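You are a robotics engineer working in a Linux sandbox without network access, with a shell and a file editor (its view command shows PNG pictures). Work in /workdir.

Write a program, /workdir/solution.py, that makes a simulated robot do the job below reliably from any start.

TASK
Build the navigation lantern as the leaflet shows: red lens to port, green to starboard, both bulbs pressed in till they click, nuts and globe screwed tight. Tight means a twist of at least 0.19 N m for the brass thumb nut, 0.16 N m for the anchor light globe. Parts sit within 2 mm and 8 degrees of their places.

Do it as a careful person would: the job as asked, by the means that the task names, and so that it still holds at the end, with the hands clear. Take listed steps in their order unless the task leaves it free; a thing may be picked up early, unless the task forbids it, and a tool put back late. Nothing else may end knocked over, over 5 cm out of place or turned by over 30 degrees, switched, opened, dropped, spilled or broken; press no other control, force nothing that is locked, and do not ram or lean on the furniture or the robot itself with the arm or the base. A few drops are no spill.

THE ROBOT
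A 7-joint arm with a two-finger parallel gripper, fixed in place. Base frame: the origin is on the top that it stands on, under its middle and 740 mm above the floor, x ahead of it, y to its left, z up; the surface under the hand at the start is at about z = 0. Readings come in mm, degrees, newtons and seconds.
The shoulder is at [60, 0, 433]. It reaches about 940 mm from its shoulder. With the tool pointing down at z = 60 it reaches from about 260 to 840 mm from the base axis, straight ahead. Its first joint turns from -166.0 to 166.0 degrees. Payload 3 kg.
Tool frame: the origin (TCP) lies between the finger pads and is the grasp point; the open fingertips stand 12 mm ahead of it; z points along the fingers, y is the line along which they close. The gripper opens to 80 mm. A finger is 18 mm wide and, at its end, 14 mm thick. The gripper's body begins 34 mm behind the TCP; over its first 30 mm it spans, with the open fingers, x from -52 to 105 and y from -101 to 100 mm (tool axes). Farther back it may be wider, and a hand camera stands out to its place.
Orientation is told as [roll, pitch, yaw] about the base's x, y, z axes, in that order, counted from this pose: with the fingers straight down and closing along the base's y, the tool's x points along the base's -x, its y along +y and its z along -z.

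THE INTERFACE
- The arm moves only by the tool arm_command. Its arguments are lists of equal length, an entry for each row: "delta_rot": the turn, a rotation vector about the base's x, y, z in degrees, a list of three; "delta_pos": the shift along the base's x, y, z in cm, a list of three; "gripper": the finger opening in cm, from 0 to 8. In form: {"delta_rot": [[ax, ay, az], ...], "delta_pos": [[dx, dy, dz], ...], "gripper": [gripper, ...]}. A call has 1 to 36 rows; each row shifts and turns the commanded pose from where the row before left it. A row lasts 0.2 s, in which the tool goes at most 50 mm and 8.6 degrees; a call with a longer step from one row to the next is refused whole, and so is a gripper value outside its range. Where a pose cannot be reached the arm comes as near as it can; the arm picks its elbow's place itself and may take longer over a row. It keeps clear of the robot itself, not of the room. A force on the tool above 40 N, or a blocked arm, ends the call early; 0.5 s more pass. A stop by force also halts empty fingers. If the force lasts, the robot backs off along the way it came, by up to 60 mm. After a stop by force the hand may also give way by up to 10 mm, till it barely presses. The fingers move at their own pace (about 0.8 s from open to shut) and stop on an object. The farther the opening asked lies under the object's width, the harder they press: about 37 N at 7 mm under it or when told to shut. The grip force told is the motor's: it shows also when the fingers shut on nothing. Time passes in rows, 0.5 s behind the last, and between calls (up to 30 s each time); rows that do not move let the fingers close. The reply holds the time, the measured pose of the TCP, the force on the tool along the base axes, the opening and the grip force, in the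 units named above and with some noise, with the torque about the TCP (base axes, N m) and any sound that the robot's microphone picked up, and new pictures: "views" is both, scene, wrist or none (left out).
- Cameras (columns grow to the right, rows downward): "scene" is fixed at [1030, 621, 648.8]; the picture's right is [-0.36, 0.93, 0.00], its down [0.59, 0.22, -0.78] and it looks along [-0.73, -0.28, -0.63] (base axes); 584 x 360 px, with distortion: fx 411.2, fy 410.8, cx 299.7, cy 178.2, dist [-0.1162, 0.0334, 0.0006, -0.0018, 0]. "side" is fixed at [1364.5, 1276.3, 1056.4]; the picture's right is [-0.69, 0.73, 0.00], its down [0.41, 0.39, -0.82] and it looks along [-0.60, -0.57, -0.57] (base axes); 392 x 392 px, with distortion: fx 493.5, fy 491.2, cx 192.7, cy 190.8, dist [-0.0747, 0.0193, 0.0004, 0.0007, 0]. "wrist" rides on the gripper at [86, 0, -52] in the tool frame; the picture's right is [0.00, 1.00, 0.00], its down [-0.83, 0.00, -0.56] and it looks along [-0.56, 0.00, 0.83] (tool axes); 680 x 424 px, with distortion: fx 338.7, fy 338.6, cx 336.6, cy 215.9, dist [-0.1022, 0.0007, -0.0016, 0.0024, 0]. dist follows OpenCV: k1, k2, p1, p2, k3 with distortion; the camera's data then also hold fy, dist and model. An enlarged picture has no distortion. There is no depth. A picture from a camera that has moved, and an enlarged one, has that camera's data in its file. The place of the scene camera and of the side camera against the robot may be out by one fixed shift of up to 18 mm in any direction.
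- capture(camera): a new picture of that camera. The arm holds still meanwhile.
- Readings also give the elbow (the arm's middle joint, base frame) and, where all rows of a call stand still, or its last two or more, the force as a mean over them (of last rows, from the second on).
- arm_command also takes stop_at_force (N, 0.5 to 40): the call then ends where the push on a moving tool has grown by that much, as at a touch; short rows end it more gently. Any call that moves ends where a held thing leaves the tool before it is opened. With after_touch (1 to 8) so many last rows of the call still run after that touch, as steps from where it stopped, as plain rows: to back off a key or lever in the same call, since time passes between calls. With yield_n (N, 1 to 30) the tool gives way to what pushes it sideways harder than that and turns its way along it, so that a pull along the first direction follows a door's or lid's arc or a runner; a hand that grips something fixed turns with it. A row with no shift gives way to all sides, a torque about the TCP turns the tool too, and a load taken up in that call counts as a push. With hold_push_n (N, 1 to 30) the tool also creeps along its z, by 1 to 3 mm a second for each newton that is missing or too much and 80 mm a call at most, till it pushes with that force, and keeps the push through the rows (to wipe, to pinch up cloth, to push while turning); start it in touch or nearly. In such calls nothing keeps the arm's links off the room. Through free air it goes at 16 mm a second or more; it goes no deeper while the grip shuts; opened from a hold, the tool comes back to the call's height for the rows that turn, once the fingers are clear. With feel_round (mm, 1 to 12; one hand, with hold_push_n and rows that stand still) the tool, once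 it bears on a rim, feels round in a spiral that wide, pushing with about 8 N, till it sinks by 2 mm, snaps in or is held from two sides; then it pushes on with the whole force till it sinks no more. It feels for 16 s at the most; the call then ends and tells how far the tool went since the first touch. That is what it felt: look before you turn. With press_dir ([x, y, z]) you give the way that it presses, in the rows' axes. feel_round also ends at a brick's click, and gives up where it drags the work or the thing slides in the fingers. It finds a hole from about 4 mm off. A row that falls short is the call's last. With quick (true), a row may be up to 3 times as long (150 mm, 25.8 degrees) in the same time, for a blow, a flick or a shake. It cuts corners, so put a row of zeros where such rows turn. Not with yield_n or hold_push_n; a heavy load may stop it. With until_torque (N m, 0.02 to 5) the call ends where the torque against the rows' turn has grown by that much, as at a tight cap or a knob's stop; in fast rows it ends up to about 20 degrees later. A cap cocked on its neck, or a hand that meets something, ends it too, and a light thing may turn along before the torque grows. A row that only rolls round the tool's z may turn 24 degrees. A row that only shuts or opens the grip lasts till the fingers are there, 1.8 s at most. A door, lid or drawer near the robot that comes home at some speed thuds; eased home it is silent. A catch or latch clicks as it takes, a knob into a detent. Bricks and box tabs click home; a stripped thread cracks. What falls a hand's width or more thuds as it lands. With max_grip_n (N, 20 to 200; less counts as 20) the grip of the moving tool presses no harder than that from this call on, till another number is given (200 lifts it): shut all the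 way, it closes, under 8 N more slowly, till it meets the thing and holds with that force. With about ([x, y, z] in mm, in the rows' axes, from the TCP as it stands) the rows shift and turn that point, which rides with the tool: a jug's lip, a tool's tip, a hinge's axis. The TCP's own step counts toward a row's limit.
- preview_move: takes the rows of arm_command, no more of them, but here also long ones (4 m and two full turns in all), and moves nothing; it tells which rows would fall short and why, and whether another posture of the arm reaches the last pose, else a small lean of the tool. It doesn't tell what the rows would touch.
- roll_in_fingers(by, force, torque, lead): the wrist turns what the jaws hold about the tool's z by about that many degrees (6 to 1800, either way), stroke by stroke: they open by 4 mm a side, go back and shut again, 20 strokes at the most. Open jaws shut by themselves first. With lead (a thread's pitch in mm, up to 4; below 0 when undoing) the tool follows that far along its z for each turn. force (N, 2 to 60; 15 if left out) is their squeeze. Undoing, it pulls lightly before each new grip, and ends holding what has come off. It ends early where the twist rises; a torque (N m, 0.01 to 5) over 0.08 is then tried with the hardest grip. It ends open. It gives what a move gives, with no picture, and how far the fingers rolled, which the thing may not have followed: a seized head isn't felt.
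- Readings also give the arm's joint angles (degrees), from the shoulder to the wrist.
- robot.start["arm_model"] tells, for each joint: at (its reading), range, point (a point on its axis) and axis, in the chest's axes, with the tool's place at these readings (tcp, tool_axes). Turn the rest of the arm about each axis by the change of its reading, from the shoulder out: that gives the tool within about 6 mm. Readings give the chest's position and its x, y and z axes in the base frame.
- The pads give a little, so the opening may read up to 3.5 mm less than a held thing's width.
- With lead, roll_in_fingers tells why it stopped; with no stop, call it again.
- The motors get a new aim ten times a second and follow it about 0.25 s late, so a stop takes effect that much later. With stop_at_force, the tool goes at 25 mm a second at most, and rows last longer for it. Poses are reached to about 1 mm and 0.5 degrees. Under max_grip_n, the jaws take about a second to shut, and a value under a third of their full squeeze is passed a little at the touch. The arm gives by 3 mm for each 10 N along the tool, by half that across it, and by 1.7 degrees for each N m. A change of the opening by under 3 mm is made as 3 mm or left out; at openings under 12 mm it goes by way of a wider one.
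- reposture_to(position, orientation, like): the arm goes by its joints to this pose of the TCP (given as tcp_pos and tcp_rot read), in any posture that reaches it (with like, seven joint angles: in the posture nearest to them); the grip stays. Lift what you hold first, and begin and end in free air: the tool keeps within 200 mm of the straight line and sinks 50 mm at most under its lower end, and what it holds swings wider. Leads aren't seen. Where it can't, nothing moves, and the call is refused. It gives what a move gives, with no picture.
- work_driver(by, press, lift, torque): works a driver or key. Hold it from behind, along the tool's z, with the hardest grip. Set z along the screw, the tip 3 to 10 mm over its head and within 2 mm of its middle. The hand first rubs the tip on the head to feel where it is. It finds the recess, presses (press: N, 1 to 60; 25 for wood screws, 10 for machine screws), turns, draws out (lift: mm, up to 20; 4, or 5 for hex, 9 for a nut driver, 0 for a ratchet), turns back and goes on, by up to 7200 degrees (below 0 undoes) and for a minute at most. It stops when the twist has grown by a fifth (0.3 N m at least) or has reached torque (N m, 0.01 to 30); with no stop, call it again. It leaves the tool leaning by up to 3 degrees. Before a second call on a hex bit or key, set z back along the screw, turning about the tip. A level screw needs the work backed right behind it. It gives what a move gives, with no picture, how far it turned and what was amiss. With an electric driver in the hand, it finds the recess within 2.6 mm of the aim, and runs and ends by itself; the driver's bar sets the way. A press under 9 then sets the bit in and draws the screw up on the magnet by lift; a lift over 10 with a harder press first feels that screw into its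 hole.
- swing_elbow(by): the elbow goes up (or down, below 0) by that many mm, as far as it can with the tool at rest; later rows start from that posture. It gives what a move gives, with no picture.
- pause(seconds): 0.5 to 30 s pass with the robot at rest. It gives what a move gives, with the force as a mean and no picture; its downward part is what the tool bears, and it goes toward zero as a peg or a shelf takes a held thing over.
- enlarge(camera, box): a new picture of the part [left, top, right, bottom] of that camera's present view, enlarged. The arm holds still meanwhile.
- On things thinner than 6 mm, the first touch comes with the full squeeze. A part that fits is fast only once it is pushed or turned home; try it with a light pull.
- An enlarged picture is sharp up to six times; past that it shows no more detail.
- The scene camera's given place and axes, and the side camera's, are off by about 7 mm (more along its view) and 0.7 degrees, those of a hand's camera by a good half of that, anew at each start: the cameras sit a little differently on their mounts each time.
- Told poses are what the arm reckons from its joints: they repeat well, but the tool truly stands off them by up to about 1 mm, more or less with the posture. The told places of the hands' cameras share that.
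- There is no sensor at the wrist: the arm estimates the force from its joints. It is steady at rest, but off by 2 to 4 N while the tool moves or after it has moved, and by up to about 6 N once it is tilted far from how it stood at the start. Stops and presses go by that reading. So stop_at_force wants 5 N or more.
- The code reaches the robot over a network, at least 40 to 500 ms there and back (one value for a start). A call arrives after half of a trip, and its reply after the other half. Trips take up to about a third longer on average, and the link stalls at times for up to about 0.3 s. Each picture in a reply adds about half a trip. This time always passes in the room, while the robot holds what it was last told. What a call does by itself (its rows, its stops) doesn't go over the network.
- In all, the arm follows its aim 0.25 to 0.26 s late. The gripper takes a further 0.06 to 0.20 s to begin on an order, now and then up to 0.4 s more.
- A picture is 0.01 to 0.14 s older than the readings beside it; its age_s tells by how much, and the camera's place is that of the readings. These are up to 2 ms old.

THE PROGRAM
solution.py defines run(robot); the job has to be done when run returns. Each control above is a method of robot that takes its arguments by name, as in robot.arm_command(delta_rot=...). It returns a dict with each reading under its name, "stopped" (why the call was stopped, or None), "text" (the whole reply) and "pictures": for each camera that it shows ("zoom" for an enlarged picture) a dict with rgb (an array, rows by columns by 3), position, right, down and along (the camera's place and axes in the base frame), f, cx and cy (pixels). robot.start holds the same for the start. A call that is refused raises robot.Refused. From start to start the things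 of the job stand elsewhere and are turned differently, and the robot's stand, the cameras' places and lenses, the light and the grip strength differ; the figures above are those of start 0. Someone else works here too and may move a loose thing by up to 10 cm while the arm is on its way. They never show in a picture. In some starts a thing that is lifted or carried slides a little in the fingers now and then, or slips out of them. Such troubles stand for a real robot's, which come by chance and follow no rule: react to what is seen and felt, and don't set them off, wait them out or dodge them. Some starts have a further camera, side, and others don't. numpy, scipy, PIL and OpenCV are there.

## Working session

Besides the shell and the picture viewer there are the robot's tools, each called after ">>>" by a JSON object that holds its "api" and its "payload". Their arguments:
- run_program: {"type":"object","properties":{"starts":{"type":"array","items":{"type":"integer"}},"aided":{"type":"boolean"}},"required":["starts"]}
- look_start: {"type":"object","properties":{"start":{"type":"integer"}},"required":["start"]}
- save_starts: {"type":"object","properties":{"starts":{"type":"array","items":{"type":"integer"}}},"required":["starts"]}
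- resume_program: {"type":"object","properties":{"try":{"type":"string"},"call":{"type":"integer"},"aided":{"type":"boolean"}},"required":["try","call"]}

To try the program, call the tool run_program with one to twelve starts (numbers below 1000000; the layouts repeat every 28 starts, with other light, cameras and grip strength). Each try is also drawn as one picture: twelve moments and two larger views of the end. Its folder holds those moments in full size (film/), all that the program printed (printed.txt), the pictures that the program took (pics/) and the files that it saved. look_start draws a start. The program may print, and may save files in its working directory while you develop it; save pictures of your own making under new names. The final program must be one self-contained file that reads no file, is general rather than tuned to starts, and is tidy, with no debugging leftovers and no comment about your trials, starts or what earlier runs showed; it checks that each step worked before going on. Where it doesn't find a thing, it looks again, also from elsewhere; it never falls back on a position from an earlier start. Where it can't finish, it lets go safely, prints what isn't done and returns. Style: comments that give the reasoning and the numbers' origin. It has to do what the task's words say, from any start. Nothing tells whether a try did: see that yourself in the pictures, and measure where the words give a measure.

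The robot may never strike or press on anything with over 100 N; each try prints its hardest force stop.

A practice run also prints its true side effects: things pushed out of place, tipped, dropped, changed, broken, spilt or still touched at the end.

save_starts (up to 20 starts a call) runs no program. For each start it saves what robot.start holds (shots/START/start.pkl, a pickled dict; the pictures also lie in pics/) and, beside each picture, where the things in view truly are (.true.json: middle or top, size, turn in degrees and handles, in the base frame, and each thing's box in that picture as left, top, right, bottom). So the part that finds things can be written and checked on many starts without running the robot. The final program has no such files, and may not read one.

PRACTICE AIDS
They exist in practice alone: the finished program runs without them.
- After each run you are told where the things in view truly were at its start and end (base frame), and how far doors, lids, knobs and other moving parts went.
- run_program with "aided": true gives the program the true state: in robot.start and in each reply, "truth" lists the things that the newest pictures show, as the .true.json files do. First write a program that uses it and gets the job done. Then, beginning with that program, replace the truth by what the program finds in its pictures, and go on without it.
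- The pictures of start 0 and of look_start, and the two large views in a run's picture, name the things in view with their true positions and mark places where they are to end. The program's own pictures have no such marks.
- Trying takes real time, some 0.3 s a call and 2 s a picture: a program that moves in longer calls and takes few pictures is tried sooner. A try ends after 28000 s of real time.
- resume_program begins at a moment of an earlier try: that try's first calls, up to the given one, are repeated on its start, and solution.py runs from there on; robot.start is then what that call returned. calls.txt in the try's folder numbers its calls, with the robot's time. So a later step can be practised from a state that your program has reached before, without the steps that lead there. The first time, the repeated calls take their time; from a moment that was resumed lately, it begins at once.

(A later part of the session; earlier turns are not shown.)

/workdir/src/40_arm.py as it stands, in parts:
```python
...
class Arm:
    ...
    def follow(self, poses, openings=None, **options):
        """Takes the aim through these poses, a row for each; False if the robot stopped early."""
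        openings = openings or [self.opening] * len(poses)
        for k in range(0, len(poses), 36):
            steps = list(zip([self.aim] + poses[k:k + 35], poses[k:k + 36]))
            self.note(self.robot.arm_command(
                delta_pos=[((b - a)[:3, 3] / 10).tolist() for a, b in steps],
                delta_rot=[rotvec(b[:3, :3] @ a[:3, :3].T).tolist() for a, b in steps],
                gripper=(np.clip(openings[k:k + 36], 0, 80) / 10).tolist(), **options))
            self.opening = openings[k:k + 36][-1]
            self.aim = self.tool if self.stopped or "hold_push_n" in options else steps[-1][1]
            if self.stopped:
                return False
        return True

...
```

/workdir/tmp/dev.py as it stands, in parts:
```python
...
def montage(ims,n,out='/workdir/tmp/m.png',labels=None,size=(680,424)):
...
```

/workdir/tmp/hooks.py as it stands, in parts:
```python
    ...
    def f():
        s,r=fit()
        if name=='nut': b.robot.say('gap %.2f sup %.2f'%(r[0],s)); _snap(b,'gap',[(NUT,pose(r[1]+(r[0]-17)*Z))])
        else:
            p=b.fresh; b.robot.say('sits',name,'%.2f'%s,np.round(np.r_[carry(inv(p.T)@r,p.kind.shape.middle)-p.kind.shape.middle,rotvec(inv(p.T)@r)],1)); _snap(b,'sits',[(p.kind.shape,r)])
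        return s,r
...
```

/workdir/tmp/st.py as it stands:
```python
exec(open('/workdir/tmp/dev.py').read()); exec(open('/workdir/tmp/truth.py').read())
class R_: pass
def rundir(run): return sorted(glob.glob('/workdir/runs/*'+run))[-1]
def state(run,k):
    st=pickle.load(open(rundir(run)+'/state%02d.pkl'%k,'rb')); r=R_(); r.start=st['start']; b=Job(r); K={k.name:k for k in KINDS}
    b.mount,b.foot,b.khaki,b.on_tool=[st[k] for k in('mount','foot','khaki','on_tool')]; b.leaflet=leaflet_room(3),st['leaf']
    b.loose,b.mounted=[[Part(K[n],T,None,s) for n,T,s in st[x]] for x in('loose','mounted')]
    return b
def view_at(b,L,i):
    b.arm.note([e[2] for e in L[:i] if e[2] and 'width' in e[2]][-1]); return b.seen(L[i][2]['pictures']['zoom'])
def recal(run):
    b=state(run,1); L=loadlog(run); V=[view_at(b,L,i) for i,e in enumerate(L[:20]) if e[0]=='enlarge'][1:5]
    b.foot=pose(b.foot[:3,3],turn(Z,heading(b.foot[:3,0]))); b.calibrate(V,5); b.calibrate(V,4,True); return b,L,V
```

>>> {"api": "run_program", "payload": {"starts": [56,57,59,62,63,64,65,66,67,68,70,71]}}

```text
start 56: the program ran to its end; ended at 1303 s after 783 calls; force stops 0; side effects: none; picture: runs/033_start56/film.png
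truly, at the start (base frame, mm): light screen middle [323.0, 419.0, 32.0], turned 44.0 degrees; light screen middle [545.0, 281.0, 32.0], turned -17.0 degrees; red side lens middle [690.0, 367.0, 32.0], turned 104.0 degrees; white stern lens middle [700.0, 300.0, 32.0], turned -71.0 degrees; green side lens middle [501.0, 441.0, 32.0], turned -69.0 degrees; lantern deck middle [195.0, 231.0, 18.0], turned 180.0 degrees; large lantern bulb middle [426.0, 162.0, 21.0], turned 0.0 degrees; small lantern bulb middle [236.0, 324.0, 18.0], turned -94.0 degrees; brass thumb nut middle [166.0, 343.0, 17.0], turned 10.0 degrees; brass thumb nut middle [261.0, 379.0, 17.0], turned -147.0 degrees; brass thumb nut middle [92.0, 408.0, 17.0], turned 131.0 degrees; anchor light globe middle [13.0, 364.0, 37.0], turned -106.0 degrees; lantern foot middle [395.0, 280.0, 58.0], turned 180.0 degrees; lantern kit board middle [395.0, 305.0, 9.0], turned 180.0 degrees; lantern leaflet middle [410.0, 17.0, 133.0], turned -179.0 degrees
truly, at the end (base frame, mm): light screen middle [366.0, 292.0, 68.0], turned 157.0 degrees; light screen middle [424.0, 292.0, 68.0], turned 22.0 degrees; red side lens middle [423.0, 262.0, 68.0], turned -34.0 degrees; white stern lens middle [395.0, 309.0, 68.0], turned 90.0 degrees; green side lens middle [368.0, 262.0, 68.0], turned -146.0 degrees; lantern deck middle [396.0, 271.0, 100.0], turned -180.0 degrees; large lantern bulb middle [395.0, 280.0, 65.0], turned 127.0 degrees; small lantern bulb middle [396.0, 279.0, 115.0], turned 123.0 degrees; brass thumb nut middle [343.0, 302.0, 104.0], turned 179.0 degrees; brass thumb nut middle [396.0, 223.0, 104.0], turned -93.0 degrees; brass thumb nut middle [448.0, 302.0, 103.0], turned 61.0 degrees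; anchor light globe middle [396.0, 279.0, 124.0], turned 151.0 degrees; lantern foot middle [395.0, 280.0, 58.0], turned -180.0 degrees; lantern kit board middle [395.0, 305.0, 9.0], turned 180.0 degrees; lantern leaflet middle [410.0, 17.0, 133.0], turned -179.0 degrees
truly, parts that move: blue mailer left front ear turns from 90 (shut) to 0 (open) degrees: -0 at the start, -0 to -0 on the way, -0 at the end; blue mailer front wall turns from 90 (shut) to 0 (open) degrees: 0 at the start, 0 to 0 on the way, 0 at the end; blue mailer right front ear turns from 90 (shut) to 0 (open) degrees: -0 at the start, -0 to -0 on the way, -0 at the end
Trouble: stopped on the way up: stopped in row 4: the held thing left the tool; the commanded pose is now the measured one
Trouble: the fingers did not shut on the nut
Trouble: stopped on the way up: stopped in row 4: the held thing left the tool; the commanded pose is now the measured one
reached 19 t0 real 2798 calls 782

start 57: the program ran to its end; ended at 1454 s after 768 calls; force stops 0; side effects: none; picture: runs/033_start57/film.png
truly, at the start (base frame, mm): light screen middle [176.0, -470.0, 32.0], turned -18.0 degrees; light screen middle [-6.0, -620.0, 32.0], turned 80.0 degrees; red side lens middle [261.0, -666.0, 32.0], turned 27.0 degrees; white stern lens middle [362.0, -639.0, 32.0], turned 146.0 degrees; green side lens middle [284.0, -802.0, 32.0], turned -144.0 degrees; lantern deck middle [-123.0, -398.0, 18.0], turned 135.0 degrees; large lantern bulb middle [67.0, -690.0, 21.0], turned 25.0 degrees; small lantern bulb middle [-51.0, -311.0, 18.0], turned -130.0 degrees; brass thumb nut middle [74.0, -339.0, 17.0], turned -140.0 degrees; brass thumb nut middle [21.0, -259.0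, 17.0], turned -50.0 degrees; brass thumb nut middle [-122.0, -267.0, 17.0], turned -104.0 degrees; anchor light globe middle [-133.0, -170.0, 37.0], turned -99.0 degrees; lantern foot middle [53.0, -506.0, 58.0], turned 135.0 degrees; lantern kit board middle [71.0, -488.0, 9.0], turned 135.0 degrees; lantern leaflet middle [-153.0, -691.0, 133.0], turned 135.0 degrees
truly, at the end (base frame, mm): light screen middle [82.0, -517.0, 68.0], turned -23.0 degrees; light screen middle [41.0, -477.0, 68.0], turned 113.0 degrees; red side lens middle [58.0, -537.0, 68.0], turned -79.0 degrees; white stern lens middle [74.0, -485.0, 68.0], turned 45.0 degrees; green side lens middle [21.0, -500.0, 68.0], turned 169.0 degrees; lantern deck middle [46.0, -512.0, 100.0], turned 135.0 degrees; large lantern bulb middle [53.0, -506.0, 65.0], turned 28.0 degrees; small lantern bulb middle [52.0, -506.0, 115.0], turned -48.0 degrees; brass thumb nut middle [13.0, -546.0, 104.0], turned 0.0 degrees; brass thumb nut middle [106.0, -527.0, 103.0], turned 11.0 degrees; brass thumb nut middle [31.0, -453.0, 104.0], turned 171.0 degrees; anchor light globe middle [53.0, -506.0, 124.0], turned -120.0 degrees; lantern foot middle [53.0, -506.0, 58.0], turned 135.0 degrees; lantern kit board middle [71.0, -488.0, 9.0], turned 135.0 degrees; lantern leaflet middle [-153.0, -691.0, 133.0], turned 135.0 degrees
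reached 19 t0 real 3181 calls 767

start 59: the program ran to its end; ended at 1601 s after 883 calls; force stops 0; side effects: none; picture: runs/033_start59/film.png
truly, at the start (base frame, mm): light screen middle [184.0, -152.0, 32.0], turned 62.0 degrees; light screen middle [452.0, -96.0, 32.0], turned -72.0 degrees; red side lens middle [164.0, 102.0, 32.0], turned -122.0 degrees; white stern lens middle [318.0, 170.0, 32.0], turned -59.0 degrees; green side lens middle [188.0, -70.0, 32.0], turned -144.0 degrees; lantern deck middle [369.0, -405.0, 18.0], turned -90.0 degrees; large lantern bulb middle [307.0, 19.0, 21.0], turned 56.0 degrees; small lantern bulb middle [275.0, -359.0, 18.0], turned 65.0 degrees; brass thumb nut middle [180.0, -377.0, 17.0], turned 178.0 degrees; brass thumb nut middle [164.0, -505.0, 17.0], turned 111.0 degrees; brass thumb nut middle [210.0, -471.0, 17.0], turned -90.0 degrees; anchor light globe middle [277.0, -521.0, 37.0], turned -173.0 degrees; lantern leaflet middle [593.0, -238.0, 133.0], turned -90.0 degrees; lantern foot middle [320.0, -205.0, 58.0], turned -90.0 degrees; lantern kit board middle [295.0, -205.0, 9.0], turned -90.0 degrees
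truly, at the end (base frame, mm): light screen middle [308.0, -176.0, 68.0], turned 112.0 degrees; light screen middle [308.0, -234.0, 68.0], turned -112.0 degrees; red side lens middle [339.0, -179.0, 68.0], turned 57.0 degrees; white stern lens middle [290.0, -205.0, 68.0], turned -180.0 degrees; green side lens middle [339.0, -232.0, 68.0], turned -56.0 degrees; lantern deck middle [329.0, -205.0, 100.0], turned -90.0 degrees; large lantern bulb middle [320.0, -205.0, 65.0], turned -36.0 degrees; small lantern bulb middle [321.0, -205.0, 115.0], turned 30.0 degrees; brass thumb nut middle [377.0, -205.0, 104.0], turned -51.0 degrees; brass thumb nut middle [298.0, -258.0, 104.0], turned -140.0 degrees; brass thumb nut middle [298.0, -152.0, 104.0], turned 107.0 degrees; anchor light globe middle [321.0, -205.0, 124.0], turned -97.0 degrees; lantern foot middle [320.0, -205.0, 58.0], turned -90.0 degrees; lantern kit board middle [295.0, -205.0, 9.0], turned -90.0 degrees; lantern leaflet middle [593.0, -238.0, 133.0], turned -90.0 degrees
Trouble: stopped on the way: stopped in row 2: the held thing left the tool; the commanded pose is now the measured one
Trouble: the red lens has left the fingers
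Trouble: stopped on the way: none is free
reached 19 t0 real 3207 calls 882

start 62: the program ran to its end; ended at 1835 s after 816 calls; force stops 0; side effects: none; picture: runs/033_start62/film.png
truly, at the start (base frame, mm): light screen middle [325.0, 392.0, 32.0], turned 31.0 degrees; light screen middle [523.0, 150.0, 32.0], turned -21.0 degrees; red side lens middle [703.0, 415.0, 32.0], turned 64.0 degrees; white stern lens middle [708.0, 326.0, 32.0], turned -73.0 degrees; green side lens middle [626.0, 280.0, 32.0], turned -27.0 degrees; lantern deck middle [195.0, 231.0, 18.0], turned 180.0 degrees; large lantern bulb middle [595.0, 165.0, 21.0], turned 79.0 degrees; small lantern bulb middle [196.0, 432.0, 18.0], turned 129.0 degrees; brass thumb nut middle [241.0, 415.0, 17.0], turned 168.0 degrees; brass thumb nut middle [154.0, 320.0, 17.0], turned -131.0 degrees; brass thumb nut middle [9.0, 399.0, 17.0], turned 51.0 degrees; anchor light globe middle [73.0, 350.0, 37.0], turned 3.0 degrees; lantern leaflet middle [413.0, 8.0, 133.0], turned 177.0 degrees
truly, at the end (base frame, mm): light screen middle [424.0, 292.0, 68.0], turned 23.0 degrees; light screen middle [366.0, 292.0, 68.0], turned 158.0 degrees; red side lens middle [422.0, 261.0, 68.0], turned -34.0 degrees; white stern lens middle [394.0, 309.0, 68.0], turned 90.0 degrees; green side lens middle [369.0, 261.0, 68.0], turned -146.0 degrees; lantern deck middle [395.0, 272.0, 100.0], turned -180.0 degrees; large lantern bulb middle [395.0, 280.0, 65.0], turned -159.0 degrees; small lantern bulb middle [395.0, 280.0, 115.0], turned 70.0 degrees; brass thumb nut middle [395.0, 223.0, 104.0], turned -64.0 degrees; brass thumb nut middle [342.0, 301.0, 104.0], turned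 -171.0 degrees; brass thumb nut middle [447.0, 302.0, 103.0], turned 84.0 degrees; anchor light globe middle [395.0, 280.0, 124.0], turned -35.0 degrees; lantern foot middle [395.0, 280.0, 58.0], turned -180.0 degrees; lantern kit board middle [395.0, 305.0, 9.0], turned 180.0 degrees; lantern leaflet middle [413.0, 8.0, 133.0], turned 177.0 degrees
Trouble: stopped on the way: stopped in row 2: the held thing left the tool; the commanded pose is now the measured one
reached 19 t0 real 3966 calls 815

start 63: the program ran to its end; ended at 1514 s after 828 calls; force stops 0; side effects: none; picture: runs/033_start63/film.png
truly, at the start (base frame, mm): light screen middle [406.0, 133.0, 32.0], turned -171.0 degrees; light screen middle [669.0, 178.0, 32.0], turned -103.0 degrees; red side lens middle [754.0, 285.0, 32.0], turned -143.0 degrees; white stern lens middle [523.0, 428.0, 23.0], turned 143.0 degrees; green side lens middle [489.0, 331.0, 28.0], turned -130.0 degrees; lantern deck middle [399.0, -123.0, 18.0], turned -135.0 degrees; large lantern bulb middle [638.0, 116.0, 21.0], turned -133.0 degrees; small lantern bulb middle [353.0, -41.0, 18.0], turned 89.0 degrees; brass thumb nut middle [267.0, 44.0, 17.0], turned 178.0 degrees; brass thumb nut middle [331.0, 10.0, 17.0], turned 21.0 degrees; brass thumb nut middle [240.0, -57.0, 17.0], turned -135.0 degrees; anchor light globe middle [208.0, -153.0, 37.0], turned -117.0 degrees; lantern foot middle [506.0, 53.0, 58.0], turned -135.0 degrees; lantern kit board middle [488.0, 71.0, 9.0], turned -135.0 degrees; lantern leaflet middle [706.0, -131.0, 133.0], turned -133.0 degrees
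truly, at the end (base frame, mm): light screen middle [518.0, 82.0, 68.0], turned 67.0 degrees; light screen middle [477.0, 41.0, 68.0], turned -157.0 degrees; red side lens middle [538.0, 60.0, 68.0], turned 11.0 degrees; white stern lens middle [485.0, 74.0, 68.0], turned 135.0 degrees; green side lens middle [500.0, 21.0, 68.0], turned -101.0 degrees; lantern deck middle [512.0, 47.0, 100.0], turned -135.0 degrees; large lantern bulb middle [505.0, 53.0, 65.0], turned 49.0 degrees; small lantern bulb middle [506.0, 54.0, 115.0], turned 61.0 degrees; brass thumb nut middle [527.0, 106.0, 103.0], turned -127.0 degrees; brass thumb nut middle [546.0, 13.0, 104.0], turned 104.0 degrees; brass thumb nut middle [453.0, 32.0, 104.0], turned 176.0 degrees; anchor light globe middle [506.0, 54.0, 124.0], turned -24.0 degrees; lantern foot middle [505.0, 53.0, 58.0], turned -135.0 degrees; lantern kit board middle [488.0, 71.0, 9.0], turned -135.0 degrees; lantern leaflet middle [706.0, -131.0, 133.0], turned -133.0 degrees
truly, parts that move: blue mailer left front ear turns from 90 (shut) to 0 (open) degrees: -0 at the start, -0 to -0 on the way, -0 at the end; blue mailer front wall turns from 90 (shut) to 0 (open) degrees: 0 at the start, 0 to 0 on the way, 0 at the end; blue mailer right front ear turns from 90 (shut) to 0 (open) degrees: -0 at the start, -0 to -0 on the way, -0 at the end
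Trouble: the screen does not stay down in its place
reached 19 t0 real 3347 calls 827

start 64: the program ran to its end; ended at 1335 s after 763 calls; force stops 0; side effects: none; picture: runs/033_start64/film.png
truly, at the start (base frame, mm): light screen middle [428.0, 465.0, 32.0], turned -134.0 degrees; light screen middle [591.0, 339.0, 32.0], turned 165.0 degrees; red side lens middle [704.0, 450.0, 32.0], turned 31.0 degrees; white stern lens middle [705.0, 321.0, 32.0], turned -179.0 degrees; green side lens middle [672.0, 205.0, 32.0], turned 180.0 degrees; lantern deck middle [195.0, 231.0, 18.0], turned 180.0 degrees; large lantern bulb middle [597.0, 230.0, 21.0], turned -151.0 degrees; small lantern bulb middle [73.0, 264.0, 18.0], turned 95.0 degrees; brass thumb nut middle [193.0, 378.0, 17.0], turned -154.0 degrees; brass thumb nut middle [223.0, 432.0, 17.0], turned 180.0 degrees; brass thumb nut middle [11.0, 284.0, 17.0], turned -134.0 degrees; anchor light globe middle [0.0, 354.0, 37.0], turned 133.0 degrees; lantern foot middle [395.0, 280.0, 58.0], turned 180.0 degrees; lantern kit board middle [395.0, 305.0, 9.0], turned 180.0 degrees; lantern leaflet middle [441.0, 14.0, 133.0], turned 179.0 degrees
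truly, at the end (base frame, mm): light screen middle [424.0, 292.0, 68.0], turned 24.0 degrees; light screen middle [366.0, 292.0, 68.0], turned 158.0 degrees; red side lens middle [422.0, 262.0, 68.0], turned -34.0 degrees; white stern lens middle [395.0, 309.0, 68.0], turned 90.0 degrees; green side lens middle [368.0, 261.0, 68.0], turned -146.0 degrees; lantern deck middle [395.0, 271.0, 100.0], turned 180.0 degrees; large lantern bulb middle [395.0, 280.0, 65.0], turned 70.0 degrees; small lantern bulb middle [395.0, 280.0, 115.0], turned 93.0 degrees; brass thumb nut middle [342.0, 301.0, 104.0], turned 43.0 degrees; brass thumb nut middle [395.0, 223.0, 104.0], turned -38.0 degrees; brass thumb nut middle [447.0, 302.0, 103.0], turned 125.0 degrees; anchor light globe middle [395.0, 280.0, 124.0], turned 29.0 degrees; lantern foot middle [395.0, 280.0, 58.0], turned -180.0 degrees; lantern kit board middle [395.0, 305.0, 9.0], turned 180.0 degrees; lantern leaflet middle [441.0, 14.0, 133.0], turned 179.0 degrees
Trouble: the nut is no longer as it was seen
reached 19 t0 real 2880 calls 762

start 65: the program ran to its end; ended at 1341 s after 779 calls; force stops 0; side effects: none; picture: runs/033_start65/film.png
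truly, at the start (base frame, mm): light screen middle [626.0, 517.0, 6.0], turned -25.0 degrees; light screen middle [399.0, 146.0, 32.0], turned 150.0 degrees; red side lens middle [666.0, 440.0, 32.0], turned -8.0 degrees; white stern lens middle [749.0, 300.0, 32.0], turned -104.0 degrees; green side lens middle [746.0, 229.0, 32.0], turned 7.0 degrees; lantern deck middle [195.0, 231.0, 18.0], turned 180.0 degrees; large lantern bulb middle [536.0, 348.0, 21.0], turned 143.0 degrees; small lantern bulb middle [248.0, 351.0, 18.0], turned 77.0 degrees; brass thumb nut middle [251.0, 449.0, 17.0], turned 156.0 degrees; brass thumb nut middle [81.0, 434.0, 17.0], turned 164.0 degrees; brass thumb nut middle [138.0, 409.0, 17.0], turned -147.0 degrees; anchor light globe middle [54.0, 343.0, 37.0], turned -144.0 degrees; lantern foot middle [395.0, 280.0, 58.0], turned 180.0 degrees; lantern kit board middle [395.0, 305.0, 9.0], turned 180.0 degrees
truly, at the end (base frame, mm): light screen middle [366.0, 292.0, 68.0], turned 158.0 degrees; light screen middle [424.0, 292.0, 68.0], turned 22.0 degrees; red side lens middle [422.0, 262.0, 68.0], turned -34.0 degrees; white stern lens middle [394.0, 310.0, 68.0], turned 90.0 degrees; green side lens middle [368.0, 262.0, 68.0], turned -147.0 degrees; lantern deck middle [395.0, 272.0, 100.0], turned 180.0 degrees; large lantern bulb middle [395.0, 280.0, 65.0], turned 112.0 degrees; small lantern bulb middle [395.0, 280.0, 115.0], turned 78.0 degrees; brass thumb nut middle [395.0, 223.0, 104.0], turned -121.0 degrees; brass thumb nut middle [343.0, 302.0, 104.0], turned 32.0 degrees; brass thumb nut middle [448.0, 302.0, 103.0], turned 143.0 degrees; anchor light globe middle [395.0, 280.0, 124.0], turned -159.0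 degrees; lantern foot middle [395.0, 280.0, 58.0], turned 180.0 degrees; lantern kit board middle [395.0, 305.0, 9.0], turned 180.0 degrees; lantern leaflet middle [390.0, 16.0, 133.0], turned -179.0 degrees
truly, parts that move: blue mailer left front ear turns from 90 (shut) to 0 (open) degrees: -0 at the start, -0 to -0 on the way, -0 at the end; blue mailer front wall turns from 90 (shut) to 0 (open) degrees: 0 at the start, 0 to 0 on the way, 0 at the end; blue mailer right front ear turns from 90 (shut) to 0 (open) degrees: -0 at the start, -0 to -0 on the way, -0 at the end
reached 19 t0 real 2971 calls 778

start 66: the program ran to its end; ended at 1373 s after 787 calls; force stops 0; side effects: none; picture: runs/033_start66/film.png
truly, at the start (base frame, mm): light screen middle [193.0, -718.0, 32.0], turned 54.0 degrees; light screen middle [16.0, -649.0, 32.0], turned 53.0 degrees; red side lens middle [324.0, -716.0, 32.0], turned 70.0 degrees; white stern lens middle [364.0, -601.0, 32.0], turned -108.0 degrees; green side lens middle [228.0, -768.0, 32.0], turned 80.0 degrees; lantern deck middle [-123.0, -398.0, 18.0], turned 135.0 degrees; large lantern bulb middle [77.0, -709.0, 21.0], turned -65.0 degrees; small lantern bulb middle [-9.0, -322.0, 18.0], turned 101.0 degrees; brass thumb nut middle [48.0, -338.0, 17.0], turned 37.0 degrees; brass thumb nut middle [91.0, -296.0, 17.0], turned 132.0 degrees; brass thumb nut middle [-168.0, -249.0, 17.0], turned 78.0 degrees; anchor light globe middle [-117.0, -180.0, 37.0], turned 156.0 degrees; lantern leaflet middle [-158.0, -676.0, 133.0], turned 134.0 degrees; lantern foot middle [53.0, -506.0, 58.0], turned 135.0 degrees; lantern kit board middle [71.0, -488.0, 9.0], turned 135.0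 degrees
truly, at the end (base frame, mm): light screen middle [41.0, -477.0, 68.0], turned 113.0 degrees; light screen middle [82.0, -518.0, 68.0], turned -23.0 degrees; red side lens middle [58.0, -538.0, 68.0], turned -79.0 degrees; white stern lens middle [73.0, -485.0, 68.0], turned 44.0 degrees; green side lens middle [21.0, -500.0, 68.0], turned 169.0 degrees; lantern deck middle [47.0, -512.0, 100.0], turned 135.0 degrees; large lantern bulb middle [53.0, -506.0, 65.0], turned -2.0 degrees; small lantern bulb middle [53.0, -506.0, 115.0], turned -16.0 degrees; brass thumb nut middle [13.0, -546.0, 104.0], turned -177.0 degrees; brass thumb nut middle [106.0, -528.0, 103.0], turned 109.0 degrees; brass thumb nut middle [31.0, -453.0, 104.0], turned -77.0 degrees; anchor light globe middle [53.0, -506.0, 124.0], turned -148.0 degrees; lantern foot middle [53.0, -506.0, 58.0], turned 135.0 degrees; lantern kit board middle [71.0, -488.0, 9.0], turned 135.0 degrees; lantern leaflet middle [-158.0, -676.0, 133.0], turned 134.0 degrees
truly, parts that move: blue mailer left front ear turns from 90 (shut) to 0 (open) degrees: -0 at the start, -0 to -0 on the way, -0 at the end; blue mailer front wall turns from 90 (shut) to 0 (open) degrees: 0 at the start, 0 to 0 on the way, 0 at the end; blue mailer right front ear turns from 90 (shut) to 0 (open) degrees: -0 at the start, -0 to -0 on the way, -0 at the end
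reached 19 t0 real 2970 calls 786

start 67: the program ran to its end; ended at 1387 s after 742 calls; force stops 0; side effects: none; picture: runs/033_start67/film.png
truly, at the start (base frame, mm): light screen middle [396.0, 421.0, 32.0], turned -26.0 degrees; light screen middle [601.0, 323.0, 32.0], turned -154.0 degrees; red side lens middle [759.0, 427.0, 32.0], turned -124.0 degrees; white stern lens middle [659.0, 414.0, 32.0], turned -22.0 degrees; green side lens middle [566.0, 424.0, 32.0], turned 154.0 degrees; lantern deck middle [195.0, 231.0, 18.0], turned 180.0 degrees; large lantern bulb middle [600.0, 183.0, 21.0], turned 65.0 degrees; small lantern bulb middle [67.0, 440.0, 18.0], turned -42.0 degrees; brass thumb nut middle [245.0, 456.0, 17.0], turned 127.0 degrees; brass thumb nut middle [177.0, 427.0, 17.0], turned 166.0 degrees; brass thumb nut middle [10.0, 373.0, 17.0], turned -91.0 degrees; anchor light globe middle [18.0, 306.0, 37.0], turned 117.0 degrees; lantern leaflet middle [414.0, 16.0, 133.0], turned 179.0 degrees
truly, at the end (base frame, mm): light screen middle [424.0, 292.0, 68.0], turned 23.0 degrees; light screen middle [366.0, 292.0, 68.0], turned 158.0 degrees; red side lens middle [423.0, 263.0, 68.0], turned -34.0 degrees; white stern lens middle [395.0, 310.0, 68.0], turned 90.0 degrees; green side lens middle [368.0, 262.0, 68.0], turned -146.0 degrees; lantern deck middle [395.0, 272.0, 100.0], turned -180.0 degrees; large lantern bulb middle [395.0, 280.0, 65.0], turned 80.0 degrees; small lantern bulb middle [395.0, 280.0, 115.0], turned -55.0 degrees; brass thumb nut middle [395.0, 223.0, 104.0], turned -92.0 degrees; brass thumb nut middle [342.0, 302.0, 104.0], turned -74.0 degrees; brass thumb nut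 middle [448.0, 302.0, 103.0], turned -60.0 degrees; anchor light globe middle [395.0, 280.0, 124.0], turned 14.0 degrees; lantern foot middle [395.0, 280.0, 58.0], turned -180.0 degrees; lantern kit board middle [395.0, 305.0, 9.0], turned 180.0 degrees; lantern leaflet middle [414.0, 16.0, 133.0], turned 179.0 degrees
Trouble: stopped on the way up: stopped in row 4: the held thing left the tool; the commanded pose is now the measured one
reached 19 t0 real 2962 calls 741

start 68: the program ran to its end; ended at 1506 s after 856 calls; force stops 0; side effects: none; picture: runs/033_start68/film.png
truly, at the start (base frame, mm): light screen middle [392.0, 416.0, 32.0], turned -66.0 degrees; light screen middle [425.0, 173.0, 32.0], turned -179.0 degrees; red side lens middle [645.0, 382.0, 32.0], turned -142.0 degrees; white stern lens middle [751.0, 316.0, 32.0], turned -168.0 degrees; green side lens middle [636.0, 232.0, 32.0], turned -11.0 degrees; lantern deck middle [195.0, 231.0, 18.0], turned 180.0 degrees; large lantern bulb middle [477.0, 158.0, 21.0], turned 101.0 degrees; small lantern bulb middle [173.0, 432.0, 18.0], turned -88.0 degrees; brass thumb nut middle [203.0, 340.0, 17.0], turned 136.0 degrees; brass thumb nut middle [287.0, 449.0, 17.0], turned 98.0 degrees; brass thumb nut middle [46.0, 397.0, 17.0], turned 76.0 degrees; anchor light globe middle [26.0, 290.0, 37.0], turned 174.0 degrees; lantern leaflet middle [387.0, 10.0, 133.0], turned -177.0 degrees; lantern foot middle [395.0, 280.0, 58.0], turned 180.0 degrees; lantern kit board middle [395.0, 305.0, 9.0], turned 180.0 degrees
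truly, at the end (base frame, mm): light screen middle [424.0, 291.0, 68.0], turned 23.0 degrees; light screen middle [366.0, 291.0, 68.0], turned 158.0 degrees; red side lens middle [422.0, 261.0, 68.0], turned -34.0 degrees; white stern lens middle [395.0, 308.0, 68.0], turned 90.0 degrees; green side lens middle [368.0, 261.0, 68.0], turned -146.0 degrees; lantern deck middle [395.0, 270.0, 100.0], turned 180.0 degrees; large lantern bulb middle [395.0, 279.0, 65.0], turned -137.0 degrees; small lantern bulb middle [395.0, 279.0, 115.0], turned -86.0 degrees; brass thumb nut middle [395.0, 222.0, 104.0], turned -159.0 degrees; brass thumb nut middle [447.0, 301.0, 103.0], turned 107.0 degrees; brass thumb nut middle [342.0, 301.0, 104.0], turned -145.0 degrees; anchor light globe middle [395.0, 279.0, 124.0], turned 101.0 degrees; lantern foot middle [395.0, 279.0, 58.0], turned 180.0 degrees; lantern kit board middle [395.0, 305.0, 9.0], turned 180.0 degrees; lantern leaflet middle [387.0, 10.0, 133.0], turned -177.0 degrees
Trouble: no screen is to be seen
Trouble: the screen is no longer as it was seen
reached 19 t0 real 3080 calls 855

start 70: the program ran to its end; ended at 1375 s after 749 calls; force stops 0; side effects: none; picture: runs/033_start70/film.png
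truly, at the start (base frame, mm): light screen middle [483.0, 431.0, 32.0], turned -141.0 degrees; light screen middle [550.0, 187.0, 32.0], turned 154.0 degrees; red side lens middle [672.0, 451.0, 32.0], turned -11.0 degrees; white stern lens middle [733.0, 415.0, 32.0], turned 64.0 degrees; green side lens middle [625.0, 206.0, 32.0], turned 55.0 degrees; lantern deck middle [195.0, 231.0, 18.0], turned 180.0 degrees; large lantern bulb middle [408.0, 168.0, 21.0], turned 33.0 degrees; small lantern bulb middle [218.0, 337.0, 18.0], turned -153.0 degrees; brass thumb nut middle [237.0, 458.0, 17.0], turned -67.0 degrees; brass thumb nut middle [292.0, 412.0, 17.0], turned 99.0 degrees; brass thumb nut middle [88.0, 360.0, 17.0], turned -70.0 degrees; anchor light globe middle [9.0, 403.0, 37.0], turned 102.0 degrees; lantern foot middle [395.0, 280.0, 58.0], turned 180.0 degrees; lantern kit board middle [395.0, 305.0, 9.0], turned 180.0 degrees; lantern leaflet middle [453.0, 9.0, 133.0], turned 178.0 degrees
truly, at the end (base frame, mm): light screen middle [424.0, 292.0, 68.0], turned 22.0 degrees; light screen middle [366.0, 291.0, 68.0], turned 158.0 degrees; red side lens middle [423.0, 262.0, 68.0], turned -34.0 degrees; white stern lens middle [395.0, 309.0, 68.0], turned 90.0 degrees; green side lens middle [368.0, 262.0, 68.0], turned -146.0 degrees; lantern deck middle [396.0, 271.0, 100.0], turned 180.0 degrees; large lantern bulb middle [395.0, 280.0, 65.0], turned 79.0 degrees; small lantern bulb middle [396.0, 280.0, 115.0], turned 53.0 degrees; brass thumb nut middle [448.0, 301.0, 103.0], turned -99.0 degrees; brass thumb nut middle [395.0, 223.0, 104.0], turned -100.0 degrees; brass thumb nut middle [343.0, 301.0, 104.0], turned 114.0 degrees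; anchor light globe middle [396.0, 280.0, 124.0], turned 1.0 degrees; lantern foot middle [395.0, 280.0, 58.0], turned -180.0 degrees; lantern kit board middle [395.0, 305.0, 9.0], turned -180.0 degrees; lantern leaflet middle [453.0, 9.0, 133.0], turned 178.0 degrees
reached 19 t0 real 2938 calls 748

start 71: the program ran to its end; ended at 1431 s after 723 calls; force stops 0; side effects: none; picture: runs/033_start71/film.png
truly, at the start (base frame, mm): light screen middle [415.0, 432.0, 32.0], turned 140.0 degrees; light screen middle [569.0, 256.0, 32.0], turned -24.0 degrees; red side lens middle [661.0, 484.0, 23.0], turned -104.0 degrees; white stern lens middle [706.0, 294.0, 32.0], turned -106.0 degrees; green side lens middle [622.0, 243.0, 32.0], turned -16.0 degrees; lantern deck middle [195.0, 231.0, 18.0], turned 180.0 degrees; large lantern bulb middle [473.0, 147.0, 21.0], turned -14.0 degrees; small lantern bulb middle [246.0, 454.0, 18.0], turned 67.0 degrees; brass thumb nut middle [198.0, 323.0, 17.0], turned -25.0 degrees; brass thumb nut middle [254.0, 319.0, 17.0], turned 48.0 degrees; brass thumb nut middle [39.0, 293.0, 17.0], turned -57.0 degrees; anchor light globe middle [70.0, 357.0, 37.0], turned 76.0 degrees; lantern leaflet middle [389.0, 15.0, 133.0], turned 179.0 degrees; lantern foot middle [395.0, 280.0, 58.0], turned 180.0 degrees; lantern kit board middle [395.0, 305.0, 9.0], turned 180.0 degrees
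truly, at the end (base frame, mm): light screen middle [424.0, 292.0, 68.0], turned 23.0 degrees; light screen middle [366.0, 292.0, 68.0], turned 158.0 degrees; red side lens middle [422.0, 262.0, 68.0], turned -34.0 degrees; white stern lens middle [395.0, 309.0, 68.0], turned 90.0 degrees; green side lens middle [368.0, 261.0, 68.0], turned -146.0 degrees; lantern deck middle [395.0, 271.0, 100.0], turned -180.0 degrees; large lantern bulb middle [395.0, 280.0, 65.0], turned -5.0 degrees; small lantern bulb middle [395.0, 280.0, 115.0], turned 35.0 degrees; brass thumb nut middle [448.0, 302.0, 103.0], turned -27.0 degrees; brass thumb nut middle [395.0, 223.0, 104.0], turned 146.0 degrees; brass thumb nut middle [342.0, 302.0, 104.0], turned 98.0 degrees; anchor light globe middle [395.0, 280.0, 124.0], turned -34.0 degrees; lantern foot middle [395.0, 280.0, 58.0], turned -180.0 degrees; lantern kit board middle [395.0, 305.0, 9.0], turned 180.0 degrees; lantern leaflet middle [389.0, 15.0, 133.0], turned 179.0 degrees
reached 19 t0 real 3171 calls 722
```

```bash
cd /workdir; f() { sed -E 's/ M\[[^]]*\]//; s/mean force.*//; s/the commanded pose.*//; s/arm_command/cmd/' ; }
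echo 68; sed -n '/DONE 1 /,/DONE 3/p' runs/033_start68/trace.txt | f | grep -E "^   #|left the tool" | grep -vE "# foot|inhand.*[^D]$" | cut -c1-190 | head -42; echo 63; sed -n '/DONE 1 /,/DONE 3/p' runs/033_start63/trace.txt | f | grep -E "^   #|left the tool" | grep -vE "# foot|inhand.*[^D]$|put_in|notice" | cut -c1-150 | head -40
```

```text
68
   # DONE 1 press the large bulb in t199 real 466
   # STATE 2 call 93
   # notice 1.8s [] gone []
   # notice 1.7s [] gone []
   # notice 1.5s [] gone []
   # notice 2.1s ['screen r0 [392.0,416.4,31.7] s2.3', 'nut r0 [286.9,449.1,16.4] s2.1'] gone ['nut', 'screen']
   # plan 0.1s screen cost 1.5 final True w5 o17 T0 tilt 0>0 to [423.8,292.2,45.3] r0
   # notice 1.3s ['screen r0 [391.4,416.6,31.8] s4.5'] gone ['screen']
   # lower screen True off [-0.0,-0.1,-0.2] calls 3
   # put_in screen height -0.1 calls 8
   # sits screen 0.98 [ 0.2 -0.1  0.9 -0.1  0.6  0.1]
   # DONE 2 set the port screen in t0 real 575
   # STATE 3 call 133
   # notice 1.5s [] gone []
   # notice 1.6s [] gone []
   # notice 1.5s [] gone []
   # notice 0.2s [] gone []
   # notice 0.2s [] gone []
   # notice 2.4s ['deck r0 [194.8,231.8,18.0] s2.2', 'nut r0 [45.8,397.6,16.3] s1.1'] gone ['deck', 'nut']
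   # notice 1.9s ['globe r0 [25.8,289.9,36.2] s2.3'] gone ['globe']
   # notice 0.2s [] gone []
   # notice 0.1s [] gone []
   # notice 0.2s [] gone []
   # notice 0.2s [] gone []
   # notice 0.2s [] gone []
   # notice 0.2s [] gone []
   # notice 0.1s [] gone []
   # notice 0.2s [] gone []
   # notice 0.2s [] gone []
   # notice 1.4s [] gone []
   # notice 1.1s [] gone []
   # >> Trouble: no screen is to be seen
   # notice 1.5s [] gone []
   # notice 1.8s [] gone []
   # notice 1.7s [] gone []
   # notice 0.1s [] gone []
   # notice 0.1s [] gone []
   # notice 0.1s [] gone []
   # notice 0.1s [] gone []
   # notice 0.1s [] gone []
   # notice 0.1s [] gone []
   # notice 0.1s [] gone []
63
   # DONE 1 press the large bulb in t185 real 421
   # STATE 2 call 88
   # plan 0.1s screen cost 2.6 final True w5 o17 T0 tilt 0>0 to [517.5,82.6,45.5] r0
   # lower screen True off [-0.1,0.2,0.0] calls 3
   # sits screen 0.97 [-0.3 -0.1 -0.1  0.  -0.6 -0.7]
   # DONE 2 set the port screen in t0 real 507
   # STATE 3 call 118
   # plan 0.1s screen cost 1.2 final True w5 o17 T0 tilt 0>0 to [476.1,41.1,45.5] r0
   # lower screen True off [-0.8,0.1,-0.0] calls 3
   # sits screen 0.96 [ 0.6  0.3  2.1  0.1  1.1 -0.4]
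   # lower screen True off [1.3,0.4,1.4] calls 4
   # sits screen 0.95 [ 0.5  0.   2.   0.1  1.2 -0.5]
   # lower screen True off [1.5,0.9,1.6] calls 3
   # sits screen 0.95 [ 0.5 -0.4  2.1  0.1  1.2 -0.2]
   # lower screen True off [1.0,0.4,1.6] calls 4
   # >> Trouble: the screen does not stay down in its place
   # sits screen 0.99 [-0.   0.5  1.4 -0.   0.4  0.2]
   # DONE 3 set the starboard screen in t0 real 786
```

```bash
cd /workdir; sed -n '/DONE 2 /,/DONE 3/p' runs/033_start68/trace.txt | grep -E "^   #" | grep -vE "# foot|inhand.*[^D]$|\[\] gone \[\]" | cut -c1-190 | tail -14; grep -E "notice.*screen" runs/033_start68/trace.txt | head -3 | cut -c1-300; python - <<'E'
exec(open('/workdir/tmp/st.py').read())
d='/workdir/runs/033_start68/'
fs=[f for f in sorted(glob.glob(d+'o*notice*')) if 133<int(f.split('/')[-1][1:5])][:3]
d2='/workdir/runs/033_start63/'
fs+=[f for f in sorted(glob.glob(d2+'o*sits*'))][:2]
fs+=[f for f in sorted(glob.glob(d2+'o*sits*'))][4:5]
montage([cv2.imread(f) for f in fs],3,size=(560,350),labels=[f[-25:] for f in fs])
E
```

```text
   # plan 0.3s screen None
   # plan 0.5s green lens cost 2.1 final False w4 o16 T0 tilt 0>0 to [562.1,430.0,8.8] r0
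   # notice 2.0s ['green lens r0 [636.3,232.8,31.6] s3.3', 'screen r1 [669.6,204.5,14.6] s3.1'] gone ['green lens', 'screen']
   # notice 1.6s ['screen r1 [669.4,204.7,14.4] s2.0'] gone ['screen']
   # plan 0.2s screen cost 15.0 final False w27 o42 T1 tilt 45>45 to [714.4,200.0,8.8] r0
   # notice 1.2s ['screen r1 [669.3,204.1,15.6] s4.5'] gone ['screen']
   # inhand screen 0.79/211 [ 0.1  0.4  1.  -4.  -2.3  1.5] w 27.2 SLID
   # notice 0.8s ['screen r0 [714.2,198.4,31.3] s1.7'] gone ['screen']
   # plan 0.1s screen cost 1.3 final True w5 o17 T0 tilt 0>0 to [365.1,292.2,45.3] r0
   # notice 1.2s ['screen r0 [714.2,198.6,31.6] s4.3'] gone ['screen']
   # lower screen True off [-0.2,-0.2,0.4] calls 5
   # put_in screen height 0.2 calls 10
   # sits screen 0.98 [-0.3 -0.1 -0.2  0.  -0.6  0.3]
   # DONE 3 set the starboard screen in t0 real 1042
   # notice 6.3s ['deck r0 [194.7,230.8,17.6] s0.7', 'globe r0 [25.7,289.8,36.1] s0.8', 'screen r0 [392.4,415.1,31.3] s0.6', 'small bulb r1 [173.1,430.9,17.9] s0.8', 'nut r0 [286.2,448.0,16.5] s0.7', 'nut r0 [202.5,339.6,16.4] s0.7', 'nut r0 [45.7,396.4,16.2] s0.8'] gone []
   # notice 7.6s ['screen r0 [421.9,172.1,31.5] s0.7', 'screen r0 [391.2,415.6,31.4] s1.2', 'small bulb r1 [477.4,143.7,17.6] s0.6'] gone ['screen', 'small bulb']
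   # notice 3.0s ['screen r0 [424.9,172.5,31.6] s3.5', 'large bulb r1 [476.8,158.3,21.1] s4.5'] gone ['large bulb', 'screen']
```

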